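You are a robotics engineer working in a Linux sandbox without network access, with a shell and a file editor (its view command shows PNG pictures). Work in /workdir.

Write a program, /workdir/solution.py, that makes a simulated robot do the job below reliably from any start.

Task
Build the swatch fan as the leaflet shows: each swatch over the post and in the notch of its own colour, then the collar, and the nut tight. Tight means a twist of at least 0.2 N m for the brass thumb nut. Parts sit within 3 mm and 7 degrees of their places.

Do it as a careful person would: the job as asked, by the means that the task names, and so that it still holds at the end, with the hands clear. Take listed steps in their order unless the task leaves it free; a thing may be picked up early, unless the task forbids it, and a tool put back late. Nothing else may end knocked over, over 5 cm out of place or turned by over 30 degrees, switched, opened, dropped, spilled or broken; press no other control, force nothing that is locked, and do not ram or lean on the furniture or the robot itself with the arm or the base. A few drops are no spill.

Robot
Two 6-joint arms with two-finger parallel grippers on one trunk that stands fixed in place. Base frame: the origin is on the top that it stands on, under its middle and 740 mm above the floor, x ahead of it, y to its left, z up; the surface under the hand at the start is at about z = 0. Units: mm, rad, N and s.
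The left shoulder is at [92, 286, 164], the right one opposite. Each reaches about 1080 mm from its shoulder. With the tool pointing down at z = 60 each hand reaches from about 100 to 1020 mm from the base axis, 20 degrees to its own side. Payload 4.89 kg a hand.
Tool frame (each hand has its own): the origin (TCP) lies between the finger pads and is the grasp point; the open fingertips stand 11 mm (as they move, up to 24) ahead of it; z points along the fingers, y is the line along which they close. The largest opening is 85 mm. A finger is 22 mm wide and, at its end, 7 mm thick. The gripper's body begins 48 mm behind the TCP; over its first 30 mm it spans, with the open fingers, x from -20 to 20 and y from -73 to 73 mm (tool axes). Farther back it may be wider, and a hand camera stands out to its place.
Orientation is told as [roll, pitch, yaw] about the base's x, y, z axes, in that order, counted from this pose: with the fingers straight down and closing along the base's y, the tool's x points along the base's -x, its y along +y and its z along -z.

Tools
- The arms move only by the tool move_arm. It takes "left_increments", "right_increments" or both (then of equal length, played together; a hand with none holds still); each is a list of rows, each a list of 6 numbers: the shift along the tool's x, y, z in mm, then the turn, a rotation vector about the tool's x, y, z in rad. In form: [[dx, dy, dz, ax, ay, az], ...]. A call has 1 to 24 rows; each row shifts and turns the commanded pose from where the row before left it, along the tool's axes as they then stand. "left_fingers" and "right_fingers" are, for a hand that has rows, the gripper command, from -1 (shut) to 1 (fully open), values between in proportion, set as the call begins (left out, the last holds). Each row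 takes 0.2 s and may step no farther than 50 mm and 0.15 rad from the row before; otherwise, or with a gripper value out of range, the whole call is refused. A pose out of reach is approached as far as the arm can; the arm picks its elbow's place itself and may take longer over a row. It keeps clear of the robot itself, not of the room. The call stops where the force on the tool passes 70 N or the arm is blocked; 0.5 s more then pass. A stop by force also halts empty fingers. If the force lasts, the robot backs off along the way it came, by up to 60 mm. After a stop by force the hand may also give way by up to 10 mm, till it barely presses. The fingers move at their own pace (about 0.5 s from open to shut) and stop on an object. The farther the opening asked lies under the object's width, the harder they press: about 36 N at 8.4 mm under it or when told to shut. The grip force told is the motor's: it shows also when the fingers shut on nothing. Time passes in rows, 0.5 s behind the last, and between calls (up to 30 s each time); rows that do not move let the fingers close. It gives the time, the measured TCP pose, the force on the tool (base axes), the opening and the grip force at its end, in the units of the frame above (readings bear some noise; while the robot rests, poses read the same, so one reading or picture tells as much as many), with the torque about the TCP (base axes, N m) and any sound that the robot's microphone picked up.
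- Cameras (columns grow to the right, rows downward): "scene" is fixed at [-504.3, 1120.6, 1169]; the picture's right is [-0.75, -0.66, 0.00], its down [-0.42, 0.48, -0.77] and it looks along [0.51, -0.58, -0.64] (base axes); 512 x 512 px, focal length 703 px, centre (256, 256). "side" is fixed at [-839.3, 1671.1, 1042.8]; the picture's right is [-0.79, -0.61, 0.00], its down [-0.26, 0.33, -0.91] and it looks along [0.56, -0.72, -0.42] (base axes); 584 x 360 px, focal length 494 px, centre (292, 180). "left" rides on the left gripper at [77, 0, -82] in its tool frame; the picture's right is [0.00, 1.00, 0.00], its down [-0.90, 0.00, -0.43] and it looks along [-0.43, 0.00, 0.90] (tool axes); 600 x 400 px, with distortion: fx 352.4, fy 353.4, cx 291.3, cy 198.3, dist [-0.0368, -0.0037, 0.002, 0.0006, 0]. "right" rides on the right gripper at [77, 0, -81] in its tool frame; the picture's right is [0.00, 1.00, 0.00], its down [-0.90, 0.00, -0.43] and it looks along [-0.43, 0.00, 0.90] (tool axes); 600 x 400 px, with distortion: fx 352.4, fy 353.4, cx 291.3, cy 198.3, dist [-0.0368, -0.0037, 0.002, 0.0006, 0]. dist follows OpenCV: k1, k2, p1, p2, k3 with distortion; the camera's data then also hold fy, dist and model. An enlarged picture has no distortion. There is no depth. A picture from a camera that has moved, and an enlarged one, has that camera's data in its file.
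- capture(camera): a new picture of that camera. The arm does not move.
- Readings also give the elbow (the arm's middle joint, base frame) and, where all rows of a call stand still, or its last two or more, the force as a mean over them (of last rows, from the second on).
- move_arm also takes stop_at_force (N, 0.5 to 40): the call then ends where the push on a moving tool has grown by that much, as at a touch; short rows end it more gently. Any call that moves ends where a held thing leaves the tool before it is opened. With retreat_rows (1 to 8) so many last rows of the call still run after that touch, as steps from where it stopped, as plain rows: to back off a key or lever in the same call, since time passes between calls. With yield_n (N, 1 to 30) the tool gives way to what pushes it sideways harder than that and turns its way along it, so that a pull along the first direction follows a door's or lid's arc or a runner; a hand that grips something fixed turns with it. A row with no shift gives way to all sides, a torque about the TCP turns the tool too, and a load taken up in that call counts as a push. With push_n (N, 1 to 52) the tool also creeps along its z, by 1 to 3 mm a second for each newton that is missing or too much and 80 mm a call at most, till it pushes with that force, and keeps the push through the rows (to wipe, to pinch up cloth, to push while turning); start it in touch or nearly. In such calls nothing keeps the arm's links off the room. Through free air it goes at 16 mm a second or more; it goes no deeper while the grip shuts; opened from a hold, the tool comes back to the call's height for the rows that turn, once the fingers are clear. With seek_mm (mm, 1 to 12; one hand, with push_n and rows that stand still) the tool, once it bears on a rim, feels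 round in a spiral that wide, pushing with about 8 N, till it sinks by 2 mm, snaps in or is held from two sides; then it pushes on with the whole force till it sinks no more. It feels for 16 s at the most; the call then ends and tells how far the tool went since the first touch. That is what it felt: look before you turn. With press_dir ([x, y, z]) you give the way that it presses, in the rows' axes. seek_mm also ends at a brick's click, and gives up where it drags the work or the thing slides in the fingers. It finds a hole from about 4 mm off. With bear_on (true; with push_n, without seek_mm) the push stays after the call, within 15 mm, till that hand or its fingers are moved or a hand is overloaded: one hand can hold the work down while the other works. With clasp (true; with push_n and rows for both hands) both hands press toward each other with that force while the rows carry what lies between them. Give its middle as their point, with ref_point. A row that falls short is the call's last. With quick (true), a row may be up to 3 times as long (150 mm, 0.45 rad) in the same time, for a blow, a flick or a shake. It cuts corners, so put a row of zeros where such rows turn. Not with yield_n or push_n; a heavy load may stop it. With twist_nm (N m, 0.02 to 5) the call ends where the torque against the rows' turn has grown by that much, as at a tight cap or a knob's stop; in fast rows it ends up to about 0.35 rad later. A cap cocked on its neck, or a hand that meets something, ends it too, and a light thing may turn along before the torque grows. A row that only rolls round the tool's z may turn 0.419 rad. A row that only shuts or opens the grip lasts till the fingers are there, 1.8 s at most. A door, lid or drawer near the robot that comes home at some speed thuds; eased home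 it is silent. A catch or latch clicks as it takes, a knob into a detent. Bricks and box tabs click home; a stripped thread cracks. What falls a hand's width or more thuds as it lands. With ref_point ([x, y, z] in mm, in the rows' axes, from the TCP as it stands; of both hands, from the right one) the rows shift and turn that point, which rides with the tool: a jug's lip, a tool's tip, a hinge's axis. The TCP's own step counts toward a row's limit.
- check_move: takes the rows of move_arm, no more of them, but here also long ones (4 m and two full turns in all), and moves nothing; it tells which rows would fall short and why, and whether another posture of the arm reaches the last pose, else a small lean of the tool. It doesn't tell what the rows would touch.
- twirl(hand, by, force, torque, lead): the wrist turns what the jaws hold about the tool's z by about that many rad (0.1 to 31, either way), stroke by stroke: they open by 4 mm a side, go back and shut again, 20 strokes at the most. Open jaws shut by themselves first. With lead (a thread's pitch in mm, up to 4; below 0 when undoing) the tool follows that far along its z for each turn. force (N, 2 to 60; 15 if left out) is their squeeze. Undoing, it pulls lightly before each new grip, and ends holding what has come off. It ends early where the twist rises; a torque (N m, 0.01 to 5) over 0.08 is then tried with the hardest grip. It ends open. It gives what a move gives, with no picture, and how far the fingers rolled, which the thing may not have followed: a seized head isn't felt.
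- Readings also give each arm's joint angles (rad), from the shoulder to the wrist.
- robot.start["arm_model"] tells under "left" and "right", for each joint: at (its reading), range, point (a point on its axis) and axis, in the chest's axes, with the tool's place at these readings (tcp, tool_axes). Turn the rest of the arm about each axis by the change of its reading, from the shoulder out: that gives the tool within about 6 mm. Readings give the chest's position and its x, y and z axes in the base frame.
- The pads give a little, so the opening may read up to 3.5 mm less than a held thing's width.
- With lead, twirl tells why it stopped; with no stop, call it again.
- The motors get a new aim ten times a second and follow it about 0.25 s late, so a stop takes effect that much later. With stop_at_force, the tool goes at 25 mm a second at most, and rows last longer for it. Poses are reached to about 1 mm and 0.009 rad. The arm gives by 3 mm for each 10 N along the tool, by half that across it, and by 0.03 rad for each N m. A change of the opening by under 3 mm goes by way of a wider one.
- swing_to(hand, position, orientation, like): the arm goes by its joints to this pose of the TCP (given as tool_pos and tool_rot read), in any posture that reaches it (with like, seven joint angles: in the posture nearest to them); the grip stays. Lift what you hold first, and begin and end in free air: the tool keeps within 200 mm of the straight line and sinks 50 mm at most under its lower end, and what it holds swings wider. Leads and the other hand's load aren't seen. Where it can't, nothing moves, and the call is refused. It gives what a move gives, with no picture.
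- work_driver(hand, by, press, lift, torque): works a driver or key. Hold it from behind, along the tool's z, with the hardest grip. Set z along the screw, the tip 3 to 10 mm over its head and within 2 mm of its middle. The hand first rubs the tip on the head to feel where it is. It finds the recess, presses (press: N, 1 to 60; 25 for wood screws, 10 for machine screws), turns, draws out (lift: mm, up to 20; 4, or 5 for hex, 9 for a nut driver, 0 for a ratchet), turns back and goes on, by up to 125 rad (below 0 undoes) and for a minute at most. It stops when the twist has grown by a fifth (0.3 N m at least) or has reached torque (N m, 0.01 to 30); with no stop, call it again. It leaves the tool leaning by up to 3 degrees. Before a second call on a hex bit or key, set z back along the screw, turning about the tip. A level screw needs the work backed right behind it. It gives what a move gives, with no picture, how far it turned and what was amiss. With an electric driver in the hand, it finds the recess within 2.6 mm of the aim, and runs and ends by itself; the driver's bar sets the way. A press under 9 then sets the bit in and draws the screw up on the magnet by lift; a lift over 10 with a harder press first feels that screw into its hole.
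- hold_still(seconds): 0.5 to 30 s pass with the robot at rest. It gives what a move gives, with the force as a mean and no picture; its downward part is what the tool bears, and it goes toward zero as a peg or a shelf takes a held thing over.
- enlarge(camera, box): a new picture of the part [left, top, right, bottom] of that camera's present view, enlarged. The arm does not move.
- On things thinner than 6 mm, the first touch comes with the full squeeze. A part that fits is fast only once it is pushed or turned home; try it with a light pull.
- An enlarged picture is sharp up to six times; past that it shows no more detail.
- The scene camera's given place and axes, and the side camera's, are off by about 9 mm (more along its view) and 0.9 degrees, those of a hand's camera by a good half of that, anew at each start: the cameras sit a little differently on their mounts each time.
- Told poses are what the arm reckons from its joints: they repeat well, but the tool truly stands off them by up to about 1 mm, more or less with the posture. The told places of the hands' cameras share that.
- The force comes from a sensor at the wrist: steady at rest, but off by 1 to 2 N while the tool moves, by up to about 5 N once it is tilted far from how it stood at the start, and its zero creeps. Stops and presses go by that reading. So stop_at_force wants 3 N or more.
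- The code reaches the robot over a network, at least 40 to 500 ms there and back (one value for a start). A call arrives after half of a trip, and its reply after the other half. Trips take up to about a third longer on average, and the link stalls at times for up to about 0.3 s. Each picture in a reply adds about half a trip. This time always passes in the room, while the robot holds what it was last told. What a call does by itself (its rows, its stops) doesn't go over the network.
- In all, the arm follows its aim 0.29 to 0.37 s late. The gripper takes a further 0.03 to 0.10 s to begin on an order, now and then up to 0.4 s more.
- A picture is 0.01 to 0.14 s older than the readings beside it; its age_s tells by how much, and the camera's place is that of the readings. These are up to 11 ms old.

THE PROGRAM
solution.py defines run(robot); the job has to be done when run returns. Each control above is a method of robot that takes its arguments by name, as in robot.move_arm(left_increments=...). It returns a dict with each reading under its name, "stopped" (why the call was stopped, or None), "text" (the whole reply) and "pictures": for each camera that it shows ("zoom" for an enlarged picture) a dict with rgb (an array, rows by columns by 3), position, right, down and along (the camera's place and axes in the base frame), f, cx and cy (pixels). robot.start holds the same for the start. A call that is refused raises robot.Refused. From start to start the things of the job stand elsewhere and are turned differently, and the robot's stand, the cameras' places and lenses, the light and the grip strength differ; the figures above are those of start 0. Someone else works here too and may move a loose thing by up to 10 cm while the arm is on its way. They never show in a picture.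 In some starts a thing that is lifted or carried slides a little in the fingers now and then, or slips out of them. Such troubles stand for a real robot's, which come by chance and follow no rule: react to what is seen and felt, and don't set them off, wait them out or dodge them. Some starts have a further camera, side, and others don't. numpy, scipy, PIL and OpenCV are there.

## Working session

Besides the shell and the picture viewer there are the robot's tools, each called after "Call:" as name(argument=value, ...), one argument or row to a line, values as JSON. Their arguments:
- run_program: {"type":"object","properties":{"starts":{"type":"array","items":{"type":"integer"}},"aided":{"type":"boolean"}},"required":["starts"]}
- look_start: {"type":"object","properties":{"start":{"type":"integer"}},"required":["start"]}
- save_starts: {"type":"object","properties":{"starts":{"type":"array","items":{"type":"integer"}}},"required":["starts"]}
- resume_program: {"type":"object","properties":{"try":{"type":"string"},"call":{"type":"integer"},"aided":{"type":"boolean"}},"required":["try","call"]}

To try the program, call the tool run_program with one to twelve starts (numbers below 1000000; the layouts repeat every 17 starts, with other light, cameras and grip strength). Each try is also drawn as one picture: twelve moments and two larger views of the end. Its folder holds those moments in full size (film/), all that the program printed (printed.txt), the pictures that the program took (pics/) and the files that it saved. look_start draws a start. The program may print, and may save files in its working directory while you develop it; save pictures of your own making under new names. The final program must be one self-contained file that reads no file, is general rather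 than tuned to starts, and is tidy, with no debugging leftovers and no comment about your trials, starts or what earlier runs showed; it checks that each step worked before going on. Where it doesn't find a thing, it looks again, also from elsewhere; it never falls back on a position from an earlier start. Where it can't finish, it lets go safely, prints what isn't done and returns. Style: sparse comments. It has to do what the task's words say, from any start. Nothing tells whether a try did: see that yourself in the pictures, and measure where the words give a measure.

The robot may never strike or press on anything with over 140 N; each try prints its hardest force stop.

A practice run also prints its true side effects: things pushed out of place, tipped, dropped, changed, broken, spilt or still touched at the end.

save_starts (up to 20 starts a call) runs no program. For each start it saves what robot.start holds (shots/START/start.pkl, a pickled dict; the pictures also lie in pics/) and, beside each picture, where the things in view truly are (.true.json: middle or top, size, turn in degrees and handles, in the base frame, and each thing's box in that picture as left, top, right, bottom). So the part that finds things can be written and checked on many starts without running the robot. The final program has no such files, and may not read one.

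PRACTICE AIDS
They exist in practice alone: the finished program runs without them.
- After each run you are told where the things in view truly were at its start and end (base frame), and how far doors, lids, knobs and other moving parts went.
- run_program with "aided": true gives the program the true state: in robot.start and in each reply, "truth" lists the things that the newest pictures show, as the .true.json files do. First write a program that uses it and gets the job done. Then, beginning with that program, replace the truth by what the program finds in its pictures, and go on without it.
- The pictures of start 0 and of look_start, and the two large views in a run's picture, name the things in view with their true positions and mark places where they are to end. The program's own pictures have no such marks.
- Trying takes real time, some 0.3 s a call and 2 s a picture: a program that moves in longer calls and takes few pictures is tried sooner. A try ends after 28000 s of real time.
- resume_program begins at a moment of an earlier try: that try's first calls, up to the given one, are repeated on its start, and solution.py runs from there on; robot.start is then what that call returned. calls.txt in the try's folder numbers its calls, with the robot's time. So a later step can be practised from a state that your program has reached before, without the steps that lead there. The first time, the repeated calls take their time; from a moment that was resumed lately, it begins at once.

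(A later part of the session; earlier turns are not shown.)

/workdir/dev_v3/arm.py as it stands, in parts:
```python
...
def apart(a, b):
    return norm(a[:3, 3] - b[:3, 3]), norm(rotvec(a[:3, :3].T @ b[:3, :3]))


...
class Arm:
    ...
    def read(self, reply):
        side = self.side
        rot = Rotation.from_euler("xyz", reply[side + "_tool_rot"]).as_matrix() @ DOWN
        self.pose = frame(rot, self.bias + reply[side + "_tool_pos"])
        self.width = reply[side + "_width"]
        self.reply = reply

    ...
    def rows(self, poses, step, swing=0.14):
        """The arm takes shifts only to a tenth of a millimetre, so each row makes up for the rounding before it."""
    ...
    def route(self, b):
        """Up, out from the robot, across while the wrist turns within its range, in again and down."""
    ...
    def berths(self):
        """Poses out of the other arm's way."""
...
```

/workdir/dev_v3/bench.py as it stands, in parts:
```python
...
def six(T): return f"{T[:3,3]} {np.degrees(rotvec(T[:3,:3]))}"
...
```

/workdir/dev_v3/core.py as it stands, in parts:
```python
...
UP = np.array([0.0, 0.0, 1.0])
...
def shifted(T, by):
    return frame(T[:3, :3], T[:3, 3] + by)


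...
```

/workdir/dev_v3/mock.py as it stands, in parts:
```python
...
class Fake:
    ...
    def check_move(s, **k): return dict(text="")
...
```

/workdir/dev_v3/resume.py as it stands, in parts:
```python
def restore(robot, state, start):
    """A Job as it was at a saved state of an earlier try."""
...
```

```bash
cd /workdir; cat runs/046_start66/log.txt | cut -c1-200 | tail -80
```

```text
[259 591s]    holding 12.0 grip N 34.9
[263 596s] #39 sight blue swatch q=0.87 moved [-0.25 -0.15  0.52] [-0.37  0.14  0.03]
[263 596s] #40 sight stand q=0.58 moved [ 0.11 -0.13  0.98] [ 0.    0.02 -0.05]
[263 596s]    sight stand fit q=0.61 [ 162.   -147.07    7.26] [-3.32 -1.78 99.57]
[263 596s]    sight stand fit q=0.75 [ 162.23 -146.36    6.53] [-2.99 -2.43 99.57]
[266 610s]    down [-0.39 -0.28 13.69] stop
[269 623s]    down [-0.54 -0.27  0.65] stop
[275 631s] #41 match blue swatch x1 q=0.77 [ 159.43 -147.04   48.71] [-2.13 -2.9  69.84] err [-0.78 -0.76  4.86]  cpu 0.5
[279 639s] #42 match blue swatch x2 q=0.79 [ 159.55 -146.78   44.3 ] [-1.98 -1.56 69.84] err [-0.56 -0.48 -0.55]  cpu 0.5
[279 639s]    inspect stand fit q=0.52 [ 161.75 -146.65    5.95] [-3.01 -2.42 99.5 ]
[279 639s] sits blue swatch True [-0.15 -0.14  0.42] [0.85 0.95 0.34]
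[279 639s] ===== purple swatch
[286 656s] #43 match purple swatch x1 q=0.78 [281.3  147.35  14.08] [-0.09  0.08  0.06] err [-1.7  -0.58 -1.  ]  cpu 0.4
[289 662s] #44 match purple swatch x2 q=0.83 [281.14 147.69  14.62] [-0.23  0.81 -0.02] err [-1.82 -0.32 -1.24]  cpu 0.6
[291 662s] plan purple swatch left [30.   0.  22.9] [0. 0. 0.] twist 0.45 cpu 0.7
[295 673s] #45 approach purple swatch q=0.95 moved [ 0.55 -0.26  0.37] [ 0.05 -0.25  0.17]
[299 681s] STOP move_arm stopped in row 9 (left hand): the held thing left the tool; the commanded pose is now the measured one
Trying again: the purple swatch slipped out of the fingers.
[305 694s] #46 match stand x1 q=0.59 [ 161.88 -147.11    6.6 ] [-3.07 -2.37 99.63] err [-1.25 -0.04  0.08]  cpu 0.9
[309 702s] #47 match stand x2 q=0.62 [ 161.75 -146.7     6.57] [-3.07 -2.24 99.58] err [-1.31  0.43  0.01]  cpu 1.2
[316 719s] #48 match purple swatch x1 q=0.76 [278.25 147.72  14.52] [-0.26  0.6   0.  ] err [-1.72 -0.27 -1.12]  cpu 0.5
[319 726s] #49 match purple swatch x2 q=0.83 [278.1  148.04  14.73] [-0.25  0.9  -0.04] err [-1.87  0.   -1.23]  cpu 0.3
[321 726s] plan purple swatch left [30.   0.  22.9] [0. 0. 0.] twist 0.45 cpu 0.4
[325 736s] #50 approach purple swatch q=0.95 moved [ 0.91 -0.17  0.37] [ 0.05 -0.23  0.19]
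[329 744s]    holding 12.0 grip N 35.1
[333 749s] #51 sight purple swatch q=0.88 moved [-0.09 -0.26  2.1 ] [ 0.5   5.77 -0.09]
[333 749s] #52 sight stand q=0.56 moved [-0.37 -0.43  0.01] [-0.01  0.01  0.18]
[333 749s]    sight stand fit q=0.56 [ 162.74 -146.71    6.3 ] [-3.31 -2.97 99.97]
[333 749s]    sight stand fit q=0.72 [ 162.21 -146.94    6.61] [-3.08 -2.24 99.76]
[334 752s]    not arrived left (np.float64(8.027274895371006), np.float64(0.03138934973951337)) 
Trying again: the left arm did not get through.
[335 753s]    not arrived left (np.float64(7.3025495613024525), np.float64(0.0)) 
Trying again: the left arm did not get through.
[336 755s]    not arrived left (np.float64(7.277421888877905), np.float64(0.0)) 
Trying again: the left arm did not get through.
[337 756s]    not arrived left (np.float64(7.277688532474537), np.float64(0.0)) 
Trying again: the left arm did not get through.
[338 757s]    not arrived left (np.float64(7.278529269139963), np.float64(0.0)) 
Trying again: the left arm did not get through.
[339 758s]    not arrived left (np.float64(7.277421888877905), np.float64(0.0)) 
Trying again: the left arm did not get through.
[340 760s]    not arrived left (np.float64(7.277421888877905), np.float64(0.0)) 
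Trying again: the left arm did not get through.
[341 761s]    not arrived left (np.float64(7.277688532474537), np.float64(0.0)) 
Trying again: the left arm did not get through.
[342 762s]    not arrived left (np.float64(7.278529269139963), np.float64(0.0)) 
Trying again: the left arm did not get through.
[343 763s]    not arrived left (np.float64(7.277421888877905), np.float64(0.0)) 
Trying again: the left arm did not get through.
[344 764s]    not arrived left (np.float64(7.277688532474537), np.float64(0.0)) 
Trying again: the left arm did not get through.
[345 766s]    not arrived left (np.float64(7.278529269139963), np.float64(0.0)) 
Trying again: the left arm did not get through.
[346 767s]    not arrived left (np.float64(7.277421888877905), np.float64(0.0)) 
Trying again: the left arm did not get through.
[347 768s]    not arrived left (np.float64(7.277688532474537), np.float64(0.0)) 
Trying again: the left arm did not get through.
[348 769s]    not arrived left (np.float64(7.278529269139963), np.float64(0.0)) 
Trying again: the left arm did not get through.
[349 770s]    not arrived left (np.float64(7.277421888877905), np.float64(0.0)) 
Trying again: the left arm did not get through.
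[350 772s]    not arrived left (np.float64(7.277688532474537), np.float64(0.0)) 
Trying again: the left arm did not get through.
[351 773s]    not arrived left (np.float64(7.278529269139963), np.float64(0.0)) 
Trying again: the left arm did not get through.
[352 774s]    not arrived left (np.float64(7.277421888877905), np.float64(0.0)) 
Trying again: the left arm did not get through.
[353 775s]    not arrived left (np.float64(7.277421888877905), np.float64(0.0)) 
Trying again: the left arm did not get through.
[354 776s]    not arrived left (np.float64(7.277421888877905), np.float64(0.0)) 
Trying again: the left arm did not get through.
[355 778s]    not arrived left (np.float64(7.277421888877905), np.float64(0.0)) 
Trying again: the left arm did not get through.
Not finished: the purple swatch could not be put in its place. Not done: purple swatch, collar, nut.
[356 779s]    not arrived left (np.float64(7.278108912947038), np.float64(0.0)) 
While clearing the hands: the left arm did not get through.
[356 779s] set down purple swatch [29.8   0.06 21.08] [   0.38 -174.08    0.3 ]
While clearing the hands: there is no place to lay the purple swatch down.
While clearing the hands: the left arm cannot get out of the way.
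[467 779s] end; cpu 92
```

```bash
cd /workdir; cat dev/sheet.py; cd runs/046_start67; python3 ../../dev/sheet.py /tmp/a.jpg 2 pics/014_right.png pics/018_right.png pics/027_left.png pics/031_left.png dbg_045_collar_m1.jpg dbg_050_collar_m1.jpg
```

```text
import sys
from PIL import Image
out, cols, *fs = sys.argv[1:]
cols=int(cols)
ims=[Image.open(f).convert('RGB') for f in fs]
w=max(i.width for i in ims); h=max(i.height for i in ims)
W=Image.new('RGB',(w*cols,h*((len(ims)+cols-1)//cols)))
for k,i in enumerate(ims): W.paste(i,((k%cols)*w,(k//cols)*h))
W.save(out)
```

View /tmp/a.jpg

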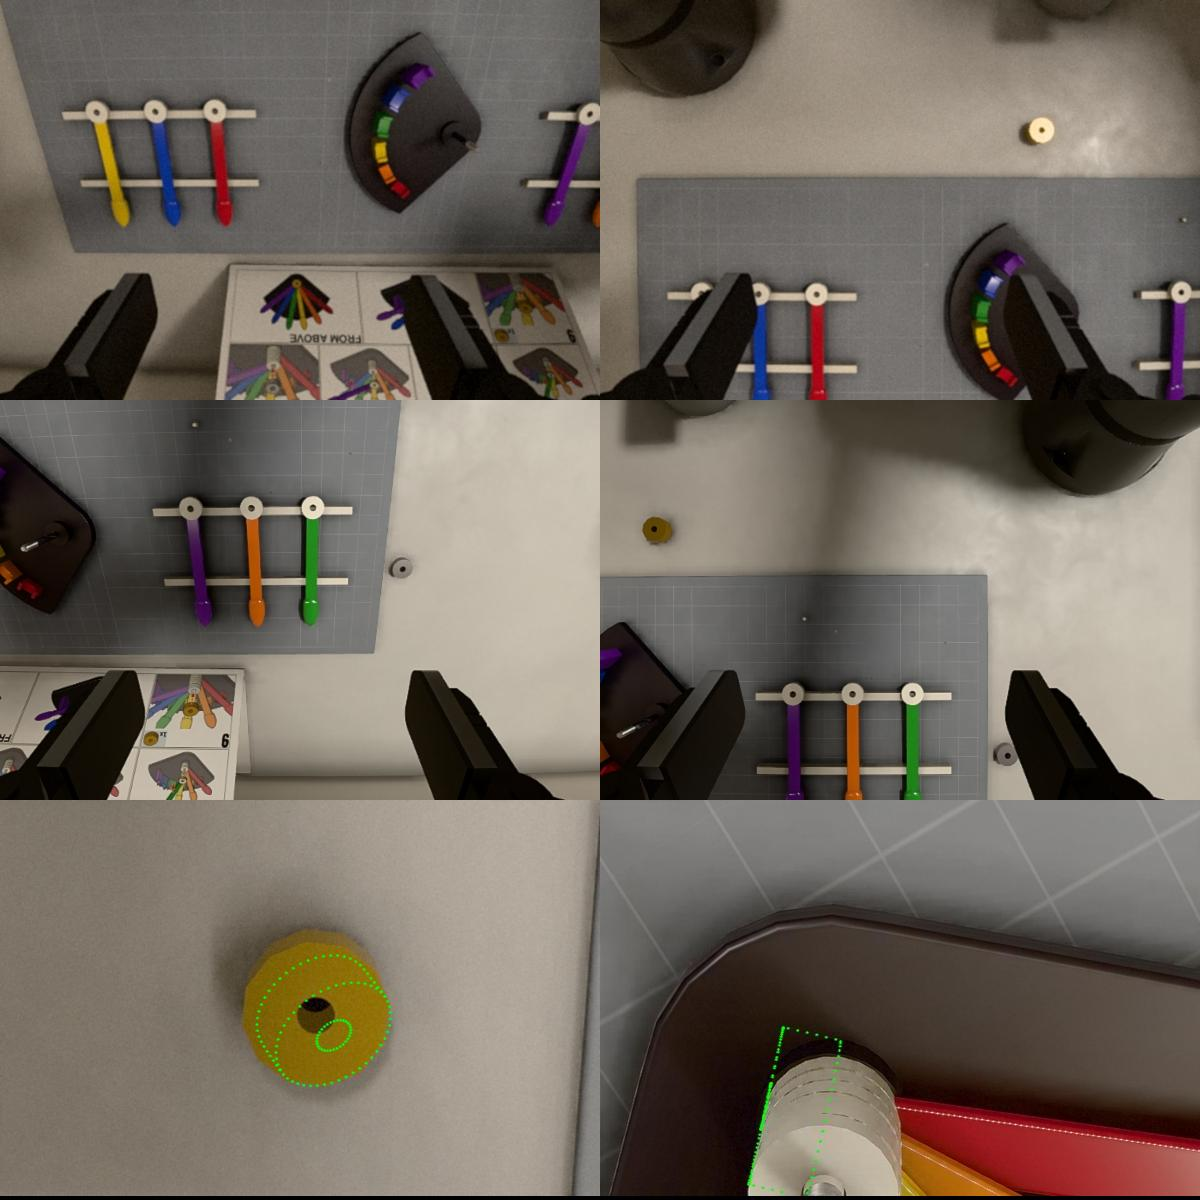

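```bash
cd /workdir; grep -n "collar" runs/046_start62/log.txt | cut -c1-220; echo; sed -n 1,400p runs/046_start60/log.txt | grep -n -B12 -A25 "slipped" | cut -c1-220; cd runs/046_start67; python3 ../../dev/sheet.py /tmp/a.jpg 1 dbg_051_collar_m2.jpg dbg_056_collar_m2.jpg dbg_058_collar_m2.jpg
```

```text
3:[26 32s] find 4 views [('collar', 'err [ 1.29  1.39 -0.  ]'), ('nut', 'err [4.56 1.86 0.33]')] cpu 9.4
101:[266 614s] ===== collar
102:[272 634s] #45 match collar x1 q=0.96 [451.61 -53.96   6.02] [ 0.48 -0.03  0.  ] err [1.61 1.01 0.02]  cpu 0.2
103:[275 640s] #46 match collar x2 q=0.95 [451.4  -53.94   6.16] [0.11 0.1  0.  ] err [1.41 1.05 0.16]  cpu 0.4
104:[277 640s] plan collar right [ 0.    0.   25.23] [ 0.  0. 30.] twist 0.02 cpu 1.4
105:[281 650s] #47 approach collar q=0.21 moved [ 0.75 -6.94 -1.42] [-0.01  0.    0.  ]
106:Trying again: the collar is no longer where it was.
109:[292 673s] #50 match collar x1 q=0.81 [453.62 -46.35  35.35] [-88.23  -0.23   0.22] err [-7.4  83.65 25.47]  cpu 1.6
110:[295 681s] #51 match collar x2 q=0.54 [484.26 -19.15  16.72] [ 115.14    0.23 -138.03] err [ 19.32 106.83   7.44]  cpu 5.5
111:[296 681s] plan collar right [-16.42   0.01  13.13] [-67.65   0.03 166.75] twist -0.69 cpu 0.2
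112:[299 693s] #52 approach collar q=0.13 moved [8.89 3.46 3.18] [-0. -0. -0.]
113:Trying again: the collar is no longer where it was.
116:[310 714s] #55 match collar x1 q=0.82 [490.86 -17.89  14.87] [ 118.56    0.19 -135.14] err [ 25.89 108.09   5.39]  cpu 0.1
117:[313 720s] #56 match collar x2 q=0.46 [484.55  -6.66  36.88] [-3.58 52.28  1.01] err [ 26.71 119.59  29.32]  cpu 2.8
118:Trying again: no hand gets at the collar.
121:[322 739s] #59 match collar x1 q=0.25 [471.8  -20.09  -0.63] [-34.37  -2.34   0.84] err [ 10.63 108.16  -7.33]  cpu 2.9
122:[324 739s] #60 match collar x1 q=0.92 [ 462.27 -125.07    5.65] [0.26 0.2  0.  ] err [ 1.28  0.91 -0.35]  cpu 0.2
123:[327 750s] #61 match collar x2 q=0.93 [ 462.24 -125.47    5.31] [0.1  0.13 0.  ] err [ 1.25  0.52 -0.69]  cpu 0.3
124:[329 750s] plan collar right [ 0.    0.   25.23] [ 0.  0. 30.] twist 0.16 cpu 0.8
125:[332 756s] #62 approach collar q=0.96 moved [ 0.32 -0.06  1.07] [ 0.01 -0.05  0.  ]
127:[340 768s] #63 sight collar q=0.80 moved [-0.14 -0.   -0.27] [ 0.26 -0.15 -0.  ]
132:[350 793s] #65 match collar x1 q=0.85 [268.64   0.28  54.27] [ 1.49 -0.68 30.06] err [1.62 1.17 0.27]  cpu 0.2
133:[353 799s] #66 match collar x2 q=0.78 [268.6    0.47  54.16] [ 1.29 -0.15 30.07] err [1.61 1.38 0.16]  cpu 0.3
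135:[353 799s] sits collar True [0.27 0.35 0.46] [  1.03   0.33 119.48]

17-[72 148s]    sight stand fit q=0.74 [196.95 -85.82   5.34] [  2.07  -2.78 -68.48]
18-[72 148s]    sight stand fit q=0.59 [197.   -85.95   5.13] [  2.01  -2.88 -68.48]
19-[78 178s]    down [0.01 0.06 0.17] stop
20-[84 187s] #8 match red swatch x1 q=0.78 [195.23 -85.21  26.85] [  0.49  -3.23 -18.74] err [-0.26  1.19  5.13]  cpu 0.4
21-[87 194s] #9 match red swatch x2 q=0.72 [195.35 -85.52  22.48] [ -0.11  -2.16 -18.64] err [-0.    1.02 -0.24]  cpu 3.3
22-[87 194s]    inspect stand fit q=0.72 [196.79 -85.76   4.67] [  2.    -2.92 -68.43]
23-[87 194s] sits red swatch True [-0.46  0.11 -0.13] [-0.83  1.01 -0.18]
24-[87 194s] ===== orange swatch
25-[93 211s] #10 match orange swatch x1 q=0.86 [349.09 157.25  14.26] [-0.09  0.07 -0.79] err [ 1.09  0.42 -0.81]  cpu 0.3
26-[96 217s] #11 match orange swatch x2 q=0.91 [348.85 157.65  15.69] [-0.41  0.85 -0.85] err [ 0.88  0.77 -0.22]  cpu 0.3
27-[98 217s] plan orange swatch left [30.   0.  22.9] [0. 0. 0.] twist 0.34 cpu 0.4
28-[102 228s] #12 approach orange swatch q=0.98 moved [-0.16 -0.24 -0.24] [ 0.02 -0.36  0.09]
29:Trying again: the orange swatch slipped out of the fingers.
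30-[108 239s] STOP move_arm stopped in row 1 (left hand): the held thing left the tool; the commanded pose is now the measured one
31-[108 239s]    not arrived left (np.float64(376.9867651791593), np.float64(0.5120787381427653)) stopped in row 1 (left hand): the held thing left the tool; the commanded pose is now the measured one
32-Trying again: the left arm was held up on its way.
33-[113 249s] #13 match stand x1 q=0.70 [196.7  -85.91   5.27] [  1.96  -2.92 -68.35] err [0.17 0.17 1.  ]  cpu 0.7
34-[116 256s] #14 match stand x2 q=0.75 [196.6  -85.8    5.02] [  1.97  -2.85 -68.4 ] err [0.07 0.25 0.72]  cpu 0.9
35-[122 271s] #15 match orange swatch x1 q=0.81 [342.39 157.39  15.35] [-0.49  0.56 -0.81] err [ 0.41  0.55 -0.24]  cpu 0.4
36-[125 278s] #16 match orange swatch x2 q=0.85 [342.21 157.57  15.62] [-0.62  0.83 -0.83] err [ 0.24  0.72 -0.26]  cpu 0.5
37-[127 278s] plan orange swatch left [30.   0.  22.9] [0. 0. 0.] twist 0.34 cpu 0.7
38-[131 290s] #17 approach orange swatch q=0.96 moved [-0.19 -0.15 -0.2 ] [ 0.05 -0.21  0.1 ]
39-[135 299s]    holding 11.9 grip N 42.7
40-[139 303s] #18 sight orange swatch q=0.89 moved [-0.32  0.3   0.37] [ 0.32 -0.16 -0.38]
41-[139 303s] #19 sight stand q=0.66 moved [ 0.17 -0.09 -0.26] [-0.   -0.02 -0.07]
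42-[139 303s]    sight stand fit q=0.66 [196.68 -86.07   4.53] [  1.91  -3.02 -68.48]
43-[139 303s]    sight stand fit q=0.82 [196.42 -85.95   4.75] [  1.96  -2.87 -68.47]
44-[145 332s]    down [0.03 0.02 0.56] stop
45-[153 349s] #20 match orange swatch x1 q=0.74 [194.6  -86.8   29.66] [  0.25  -0.16 -38.  ] err [ 0.66 -0.36 -0.27]  cpu 3.8
46-[156 359s] #21 match orange swatch x2 q=0.71 [194.83 -86.05  27.5 ] [  1.06  -2.11 -38.39] err [ 0.48  0.04 -0.78]  cpu 3.7
47-[156 359s]    inspect stand fit q=0.55 [196.61 -86.07   4.67] [  1.96  -2.86 -68.44]
48-[156 359s] sits orange swatch True [-0.39 -0.28 -0.1 ] [-0.37  0.94  0.06]
49-[156 359s] ===== yellow swatch
50-[159 369s] #22 match yellow swatch x1 q=0.84 [ 342.25 -402.33   15.04] [ 0.01  0.05 -0.57] err [ 0.25  1.06 -0.02]  cpu 0.6
51-[162 376s] #23 match yellow swatch x2 q=0.89 [ 342.42 -402.49   15.64] [-0.02  0.76 -0.68] err [ 0.45  0.78 -0.17]  cpu 0.5
52-[164 376s] plan yellow swatch right [30.   0.  22.9] [0. 0. 0.] twist 0.37 cpu 0.8
53-[167 385s] #24 approach yellow swatch q=0.97 moved [ 0.14 -0.21  0.44] [ 0.01 -0.2   0.06]
54-[171 393s]    holding 11.9 grip N 42.3
```

View /tmp/a.jpg

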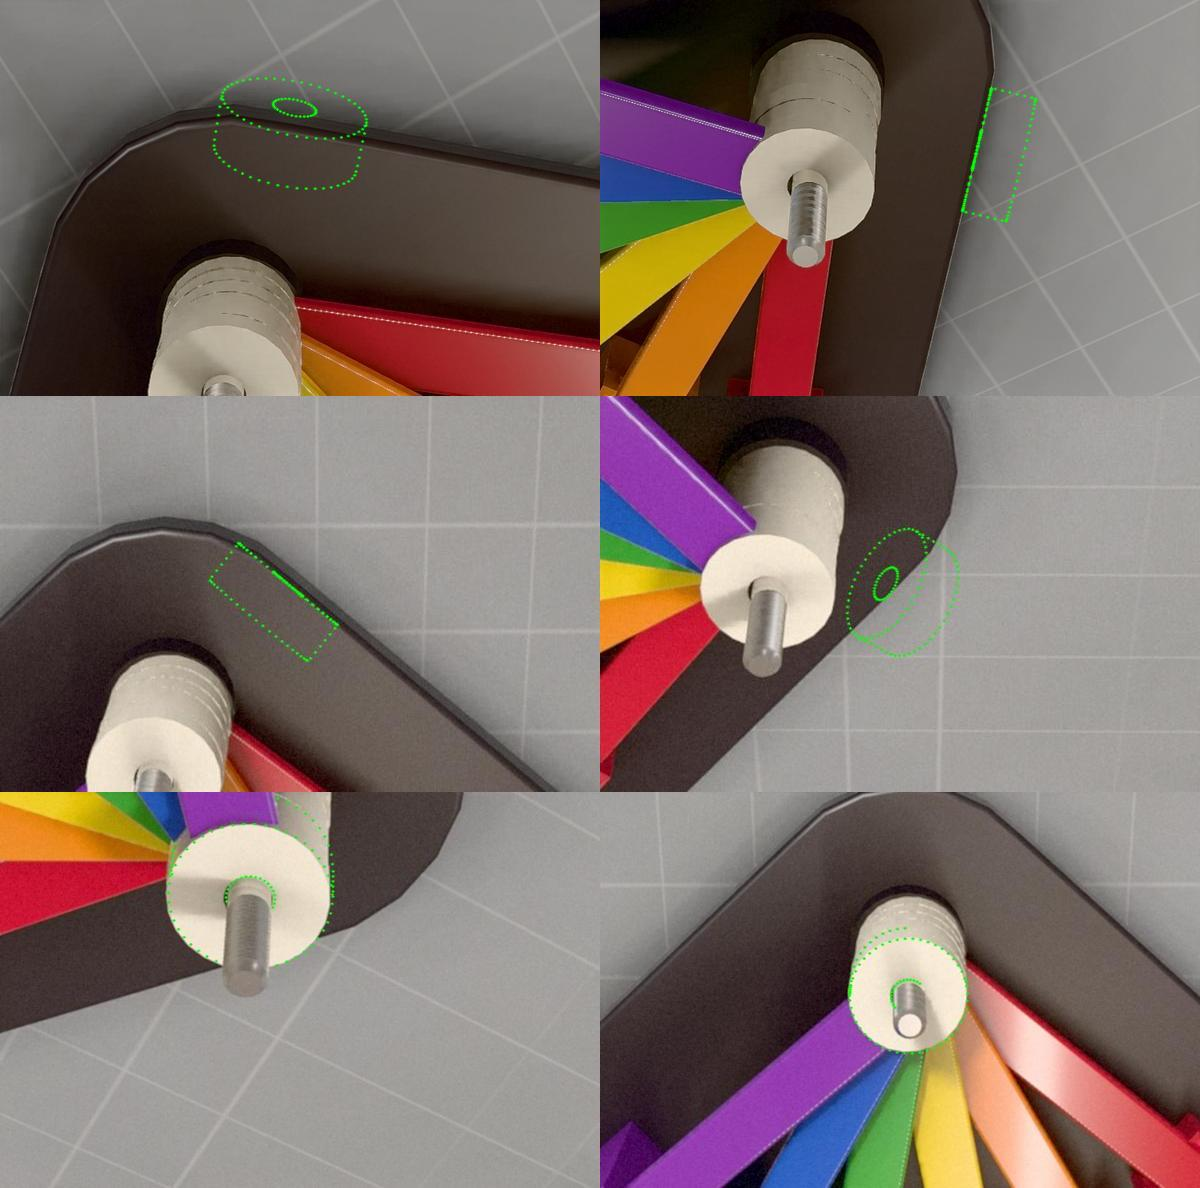

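```bash
cd /workdir; sed -n 326,338p runs/046_start66/calls.txt | cut -c1-700; grep -n "stand x2\|inspect stand" runs/046_start60/log.txt | cut -c1-170; ls runs/046_start66 runs/046_start66/film | grep -v "dbg_\|m_"; cat runs/046_start66/printed.txt | tail -20
```

```text
326 737.9 s move_arm
327 740.1 s move_arm
328 741.7 s move_arm
329 744.3 s move_arm
330 744.5 s check_move
331 748.7 s move_arm
332 748.8 s capture
333 749.0 s enlarge
334 752.2 s move_arm
335 753.4 s move_arm
336 754.6 s move_arm
337 755.8 s move_arm
338 757.0 s move_arm
6:[34 70s] #2 match stand x2 q=0.81 [196.62 -86.08   4.87] [  2.01  -2.89 -68.4 ] err [ 0.06 -0.04  0.56]  cpu 0.5
22:[87 194s]    inspect stand fit q=0.72 [196.79 -85.76   4.67] [  2.    -2.92 -68.43]
34:[116 256s] #14 match stand x2 q=0.75 [196.6  -85.8    5.02] [  1.97  -2.85 -68.4 ] err [0.07 0.25 0.72]  cpu 0.9
47:[156 359s]    inspect stand fit q=0.55 [196.61 -86.07   4.67] [  1.96  -2.86 -68.44]
63:[190 449s]    inspect stand fit q=0.56 [196.62 -85.82   4.78] [  1.99  -2.81 -68.47]
79:[230 553s]    inspect stand fit q=0.59 [196.31 -85.87   4.57] [  2.03  -2.81 -68.23]
96:[267 650s]    inspect stand fit q=0.48 [194.43 -85.95   4.2 ] [  1.96  -2.79 -67.31]
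113:[311 760s]    inspect stand fit q=0.53 [194.2  -86.53   4.56] [  1.99  -2.79 -67.39]
129:[345 838s]    inspect stand fit q=0.46 [194.47 -86.55   4.36] [  1.98  -2.81 -67.34]
144:[376 896s]    inspect stand fit q=0.37 [193.41 -86.64   4.15] [  2.    -2.85 -66.66]
161:[465 1182s]    inspect stand fit q=0.11 [191.92 -86.71   3.48] [  2.02  -2.84 -67.02]
163:[472 1197s] #71 match stand x2 q=0.45 [189.76 -84.38   4.53] [  2.27  -2.82 -69.7 ] err [-0.62  0.24  0.08]  cpu 4.1
runs/046_start66:
calls.txt
film
film.png
log.txt
pics
printed.txt
solution.py
state_blue.pkl
state_green.pkl
state_orange.pkl
state_purple.pkl
state_red.pkl
state_yellow.pkl

runs/046_start66/film:
00_0s.png
01_24s.png
02_75s.png
03_108s.png
04_140s.png
05_198s.png
06_246s.png
07_347s.png
08_432s.png
09_545s.png
10_749s.png
11_798s.png
[340] Trying again: the left arm did not get through.
[341] Trying again: the left arm did not get through.
[342] Trying again: the left arm did not get through.
[343] Trying again: the left arm did not get through.
[344] Trying again: the left arm did not get through.
[345] Trying again: the left arm did not get through.
[346] Trying again: the left arm did not get through.
[347] Trying again: the left arm did not get through.
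[348] Trying again: the left arm did not get through.
[349] Trying again: the left arm did not get through.
[350] Trying again: the left arm did not get through.
[351] Trying again: the left arm did not get through.
[352] Trying again: the left arm did not get through.
[353] Trying again: the left arm did not get through.
[354] Trying again: the left arm did not get through.
[355] Trying again: the left arm did not get through.
[355] Not finished: the purple swatch could not be put in its place. Not done: purple swatch, collar, nut.
[356] While clearing the hands: the left arm did not get through.
[463] While clearing the hands: there is no place to lay the purple swatch down.
[467] While clearing the hands: the left arm cannot get out of the way.
```

View /workdir/runs/046_start66/film.png

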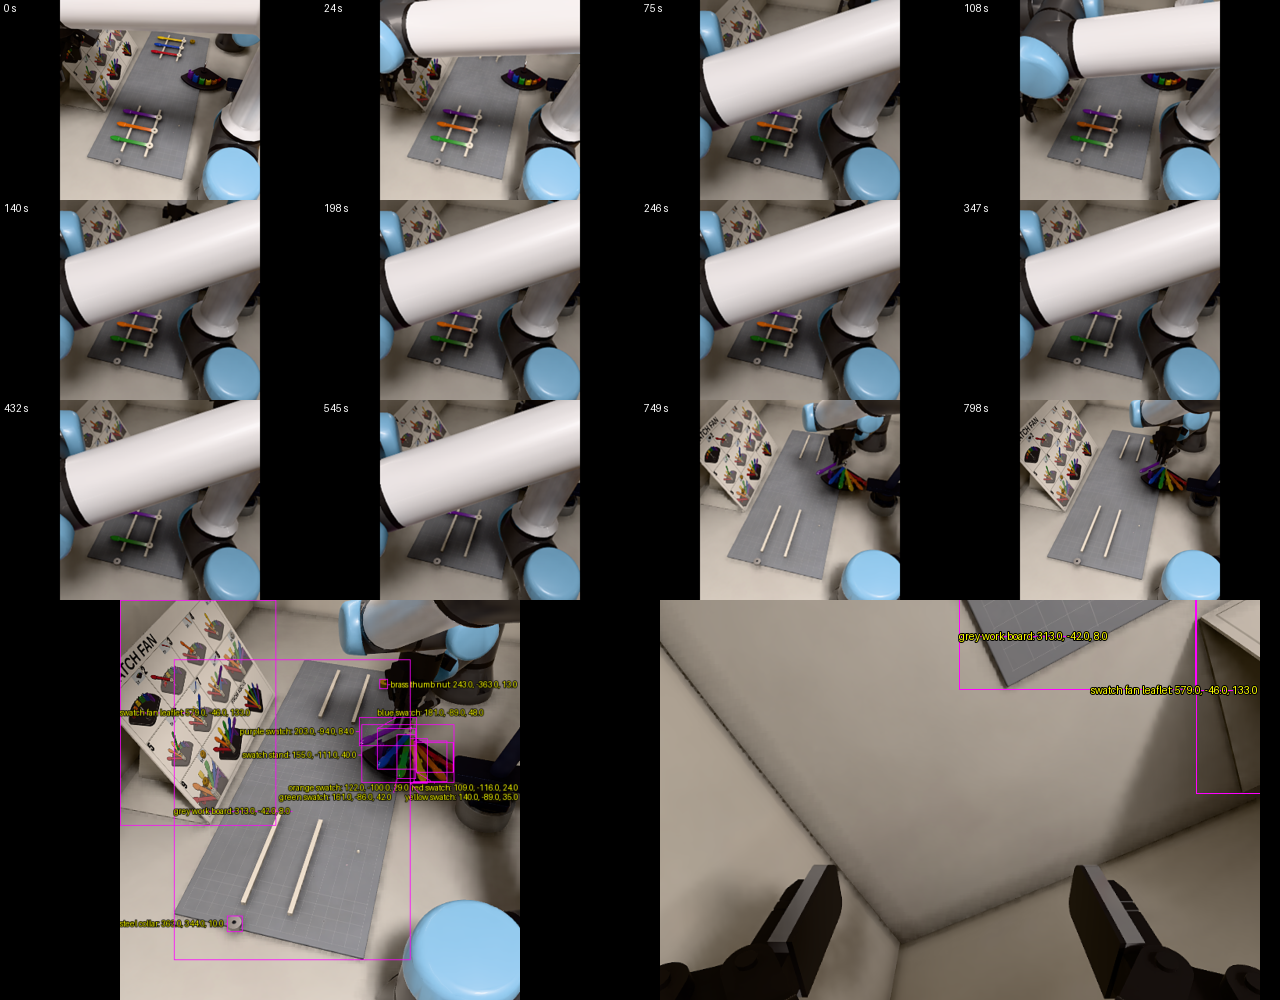

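```bash
cd /workdir; cat dev/resume.py dev/mk.py dev/bench.py; cat > dev/x_stuck.py <<'EOF'

def run(robot):
    print(robot.start["text"])
    job = restore(robot, "/workdir/runs/046_start66/state_purple.pkl")
    a, b = job.arms
    for arm in job.arms:
        arm.read(robot.start); arm.aim = arm.pose
        print(arm.side, six(arm.pose), arm.room, [T[:3,3] for T in arm.berths()])
    for d in [(0,0,10),(10,0,0),(-10,0,0),(0,10,0),(0,-10,0),(0,0,-5)]:
        r = robot.check_move(left_increments=a.rows([shifted(a.aim, np.array(d, float))], 2000))
        print(d, r["text"][:400])
    r = robot.move_arm(left_increments=a.rows([shifted(a.aim, 8*UP)], 12) + [[0]*6])
    print(r["text"])
    for T in b.berths():
        r = robot.check_move(right_increments=b.rows([p for p in b.route(T) if sum(apart(p, b.aim)) > 0.01] or [b.aim], 2000, math.pi))
        print(T[:3,3], r["text"][:400])
EOF
```

```text
def restore(robot, state, start):
    """A Job as it was at a saved state of an earlier try."""
    S = pickle.load(open(state, "rb")); first = pickle.load(open(f"/workdir/shots/{start % 17}/start.pkl", "rb"))
    robot = Spy(robot); now = robot.r.start
    robot.start = {**first, **{k: v for k, v in now.items() if k not in ("pictures", "arm_model")}}
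    job = Job(robot); DEV["calls"] = S["calls"]; DEV["n"] = 500
    for t in [job.stand] + job.loose: t.T = S["things"][t.name]
    for t in list(job.loose):
        if t.name not in S["loose"]: job.loose.remove(t); job.stand.take(t)
    job.span, job.homes, job.active = S["span"], S["homes"], job.arms[S["active"]]
    for h in job.homes: h[2, 3] = RAIL
    job.board = board_model(job.homes)
    for a, d, l in zip(job.arms, S["arms"], S["lens"]):
        a.__dict__.update(d); a.lens.__dict__.update(l); a.read(robot.start)
    return robot, job


def to_log():
    import builtins
    out, real = open("log.txt", "w"), builtins.print
    def quiet(*a, **k):
        real(*a, **k, file=out); out.flush()
        if not str(a[0]).startswith("["): real(f"[{DEV['calls']}]", *a, **k)
    globals()["print"] = quiet
import sys
parts=["core","arm","parts","things","job"]+(["hooks"] if "-d" in sys.argv else [])+[a for a in sys.argv[1:] if not a.startswith("-")]
s="".join(open(f"/workdir/dev/{p}.py").read() for p in parts)
open("/workdir/solution.py","w").write(s); compile(s,"solution.py","exec"); print(len(s.splitlines()),"lines")
import sys,time
exec(open('/workdir/dev/off.py').read())
def things():
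    t={x.name:x for x in [Stand(),Collar(),Nut()]+[Swatch(k) for k in range(6)]}
    return t
def six(T): return f"{T[:3,3]} {np.degrees(rotvec(T[:3,:3]))}"
def case(path):
    name,T0,T,q,truth,known,views,solids=pickle.load(open(path,'rb'))
    th=things(); 
    for n,x in th.items():
        if n in known: x.T=known[n]
    for n,x in th.items():
        if n not in known and n not in ('stand',name) and 'swatch' in n and all((COLOURS[k]+' swatch') not in known for k in range(COLOURS.index(n.split()[0]))): th['stand'].take(x)
    thing=th[name]; thing.T=T0
    scene=Model()
    for n,x in th.items():
        if n in known and n!=name: scene.add(x.model,x.T,0)
    return thing,[unpack(v) for v in views],scene,truth,T,q
def err(thing,T,truth):
    key = {"collar": "steel collar", "nut": "brass thumb nut", "stand": "swatch stand"}.get(thing.name, thing.name)
    t=truth.get(key)
    if t is None or T is None: return None
    c = (36.5, 0, 34) if thing.name == "stand" else (61, 0, 3) if "swatch" in thing.name else (0, 0, thing.height / 2)
    return carry(T, c) - t['centre']
if __name__=="__main__":
    pat=sys.argv[1]; which=sys.argv[2] if len(sys.argv)>2 else ''; ims=[]
    for p in sorted(glob.glob(pat)):
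        thing,V,scene,truth,Told,qold=case(p)
        if which not in thing.name or (len(V)<2 and '-1' not in sys.argv): continue
        t0=time.process_time(); T,q=thing.match(V,scene)
        print(p[5:],thing.name,len(V),f"q {qold:.2f}->{q:.2f}",'err',err(thing,Told,truth),'->',err(thing,T,truth),np.degrees(rotvec(T[:3,:3]@about_z(-yaw_of(T[:3,:3]))))[:2] if T is not None else None,f"{time.process_time()-t0:.1f}s",flush=True)
        if T is not None: ims+=[overlay(v.among(scene),[(thing.model,T)]) for v in V]
    for i in range(0,len(ims),12): sheet(ims[i:i+12],f'/tmp/b{i//12}.jpg',4)
```

```bash
cd /workdir; cat > dev/x_stuck.py <<'EOF'

def run(robot):
    raw = robot
    print(robot.start["text"])
    robot, job = restore(robot, "/workdir/runs/046_start66/state_purple.pkl", 66)
    a, b = job.arms
    for arm in job.arms:
        arm.aim = arm.pose
        print(arm.side, six(arm.pose), arm.room, [T[:3,3] for T in arm.berths()])
    for d in [(0,0,10),(10,0,0),(-10,0,0),(0,10,0),(0,-10,0),(0,0,-5)]:
        r = robot.check_move(left_increments=a.rows([shifted(a.aim, np.array(d, float))], 2000))
        print(d, r["text"][:400])
    r = robot.move_arm(left_increments=a.rows([shifted(a.aim, 8*UP)], 12) + [[0]*6])
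    print(r["text"])
    for T in b.berths():
        r = robot.check_move(right_increments=b.rows([p for p in b.route(T) if sum(apart(p, b.aim)) > 0.01] or [b.aim], 2000, math.pi))
        print(T[:3,3], r["text"][:400])
EOF
python3 dev/mk.py -d resume x_stuck
```

```text
1774 lines
```

Call:
resume_program(
  try="046_start66",
  call=334,
  aided=true,
)

```text
start 66: the program ran to its end; ended at 755 s after 10 calls; force stops 0; side effects: fan purple is still touched; picture: runs/047_start66/film.png
truly, at the start (base frame, mm): swatch stand middle [154.0, -112.0, 40.0], turned 9.0 degrees; red swatch middle [344.0, -232.0, 18.0], turned -90.0 degrees; orange swatch middle [344.0, 208.0, 18.0], turned -90.0 degrees; yellow swatch middle [344.0, -352.0, 18.0], turned -90.0 degrees; green swatch middle [343.0, 268.0, 18.0], turned -90.0 degrees; blue swatch middle [344.0, -292.0, 18.0], turned -90.0 degrees; purple swatch middle [344.0, 148.0, 18.0], turned -90.0 degrees; steel collar middle [363.0, 344.0, 10.0], turned -60.0 degrees; brass thumb nut middle [242.0, -363.0, 13.0], turned 71.0 degrees; swatch fan leaflet middle [579.0, -46.0, 133.0], turned -89.0 degrees; grey work board middle [313.0, -42.0, 8.0], turned -90.0 degrees
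truly, at the end (base frame, mm): swatch stand middle [155.0, -111.0, 40.0], turned 10.0 degrees; red swatch middle [109.0, -116.0, 24.0], turned 60.0 degrees; orange swatch middle [122.0, -100.0, 29.0], turned 40.0 degrees; yellow swatch middle [140.0, -89.0, 35.0], turned 20.0 degrees; green swatch middle [161.0, -86.0, 42.0], turned -1.0 degrees; blue swatch middle [181.0, -89.0, 48.0], turned -20.0 degrees; purple swatch middle [203.0, -94.0, 84.0], turned -40.0 degrees; steel collar middle [363.0, 344.0, 10.0], turned -60.0 degrees; brass thumb nut middle [243.0, -363.0, 13.0], turned 71.0 degrees; grey work board middle [313.0, -42.0, 8.0], turned -90.0 degrees; swatch fan leaflet middle [579.0, -46.0, 133.0], turned -89.0 degrees
.0, 0.0, 164.0]
chest axes: [[1.0, 0.0, 0.0], [0.0, 1.0, 0.0], [0.0, 0.0, 1.0]]
left [ 179.13 -119.11  104.31] [-73.51 156.9   -0.09] 349.04141208693034 [array([473.44, 493.97, 250.  ]), array([ 78.37, 839.6 , 250.  ]), array([478.88, 389.38, 250.  ]), array([458.29, 286.7 , 250.  ])]
right [ 473.7  -493.2   249.64] [ -44.14 -174.33    0.3 ] 163.39992957325353 [array([ 473.44, -493.97,  250.  ]), array([ 478.88, -389.38,  250.  ]), array([ 458.29, -286.7 ,  250.  ])]
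(0, 0, 10) left hand would fall short: row 1 (row 1: the arm would meet the other arm; short by 10.0 mm and 0.0 rad; no clear posture reaches the last pose from here; it does with the tool turned by [-0.175, -0.192, -0.035] rad about the base axes)
(10, 0, 0) every row is in reach
(-10, 0, 0) every row is in reach
(0, 10, 0) every row is in reach
(0, -10, 0) left hand would fall short: row 1 (row 1: the arm would meet the other arm; short by 10.0 mm and 0.0 rad; no clear posture reaches the last pose from here; it does with the tool turned by [-0.175, -0.192, -0.035] rad about the base axes)
(0, 0, -5) every row is in reach
t: 754.2
left_tool_pos: [180.0, -119.0, 104.6]
left_tool_rot: [-0.051, -0.106, 0.879]
left_force: [1.3, 0.0, -0.1]
left_moment: [-0.01, 0.21, 0.02]
left_width: 12.0
left_gripper_force: 34.8
left_joint angles: [1.159, 0.291, 0.0, 1.892, 2.182, 1.688, 2.035]
left_elbow: [103.0, 304.8, 571.0]
left hand out of reach, approached as far as the arm can: row 1 (row 1: the arm would meet the other arm; short by 8.0 mm and 0.0 rad)
right_tool_pos: [474.8, -492.9, 249.5]
right_tool_rot: [-0.004, 0.002, -0.496]
right_force: [-0.1, -0.8, -0.7]
right_moment: [0.08, 0.01, 0.02]
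right_width: 85.3
right_gripper_force: 0.1
right_joint angles: [-0.496, -0.194, 0.0, 1.993, 1.799, 1.574, 0.002]
right_elbow: [-7.9, -374.9, 580.8]
left joints allow a turn about the tool's z of: [5.061, 0.0]
chest position: [0.0, 0.0, 164.0]
chest axes: [[1.0, 0.0, 0.0], [0.0, 1.0, 0.0], [0.0, 0.0, 1.0]]
[ 473.44 -493.97  250.  ] every row is in reach
[ 478.88 -389.38  250.  ] right hand would fall short: row 1, 2, 3, 4 (row 1: the arm would meet the other arm; short by 26.0 mm and 0.052 rad; no clear posture reaches the last pose from here; it does with the tool turned by [-0.262, 0.07, 0.0] rad about the base axes)
[ 458.29 -286.7   250.  ] right hand would fall short: row 1, 2, 3, 4, 5, 6 (row 1: the arm would meet the other arm; short by 52.0 mm and 0.105 rad; another posture of the arm reaches the last pose)
```

```bash
cd /workdir
grep "plan " runs/046_start66/log.txt | cut -c1-150; cat dev/off.py; ls runs/04[56]*/m_*.pkl | wc -l; nproc; free -g | head -2
```

```text
[65 122s] plan red swatch right [30.   0.  22.9] [0. 0. 0.] twist -0.19 cpu 0.5
[92 176s] plan red swatch right [33.19  0.   24.88] [ 0.   14.32  0.  ] twist 1.93 cpu 0.4
[130 267s] plan orange swatch left [30.   0.  22.9] [0. 0. 0.] twist 0.28 cpu 0.6
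[170 373s] plan yellow swatch right [30.   0.  22.9] [0. 0. 0.] twist 0.27 cpu 0.8
[213 477s] plan green swatch left [30.   0.  22.9] [0. 0. 0.] twist 0.07 cpu 0.5
[252 576s] plan blue swatch right [30.   0.  22.9] [0. 0. 0.] twist 0.03 cpu 0.7
[291 662s] plan purple swatch left [30.   0.  22.9] [0. 0. 0.] twist 0.45 cpu 0.7
[321 726s] plan purple swatch left [30.   0.  22.9] [0. 0. 0.] twist 0.45 cpu 0.4
import json,pickle
for f in ("core","arm","parts","things","job","draw"): exec(open(f"/workdir/dev/{f}.py").read())
np.set_printoptions(precision=2, suppress=True, linewidth=160)
def load(path):
    d=json.load(open(path[:-4]+".json")); d["rgb"]=np.array(Image.open(path).convert("RGB")); return d
import glob
def survey(s):
    A=pickle.load(open(glob.glob(f"/workdir/runs/02[12]_start{s}/survey.pkl")[0],"rb")); V=[]; truth={}
    for a in A:
        v=View(a["pic"],a["mount"]); v.cover=Model().add(hand_model(a["width"]),a["pose"]); v.side=a["side"]; V.append(v)
        truth.update({t["name"]:t for t in a["truth"]})
    return V,truth
def truth_pose(t):
    c=np.array(t["centre"]); R=about_z(math.radians(t["yaw"]+90))
    if t["name"]=="swatch stand": return frame(R,c-36.5*R[:,0]-[0,0,34])
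    if t["name"].endswith("swatch"): return frame(R,c-61*R[:,0]-[0,0,3])
    return frame(R,c-[0,0,t["size"][2]/2])
def unpack(d):
    v=View.__new__(View); v.__dict__.update({k:x for k,x in d.items() if k!="solids"}); v.cover=Model(); v.cover.solids=list(d["solids"])
    v.smooth=cv2.GaussianBlur(np.sqrt(v.rgb.astype(np.float32)/255+0.01),(0,0),0.9); v.grain=np.median(norm((v.smooth[2:]-v.smooth[:-2])[::3,::3],axis=2))/2+2e-4; return v
435
2
               total        used        free      shared  buff/cache   available
Mem:               3           0           3           0           0           3
```

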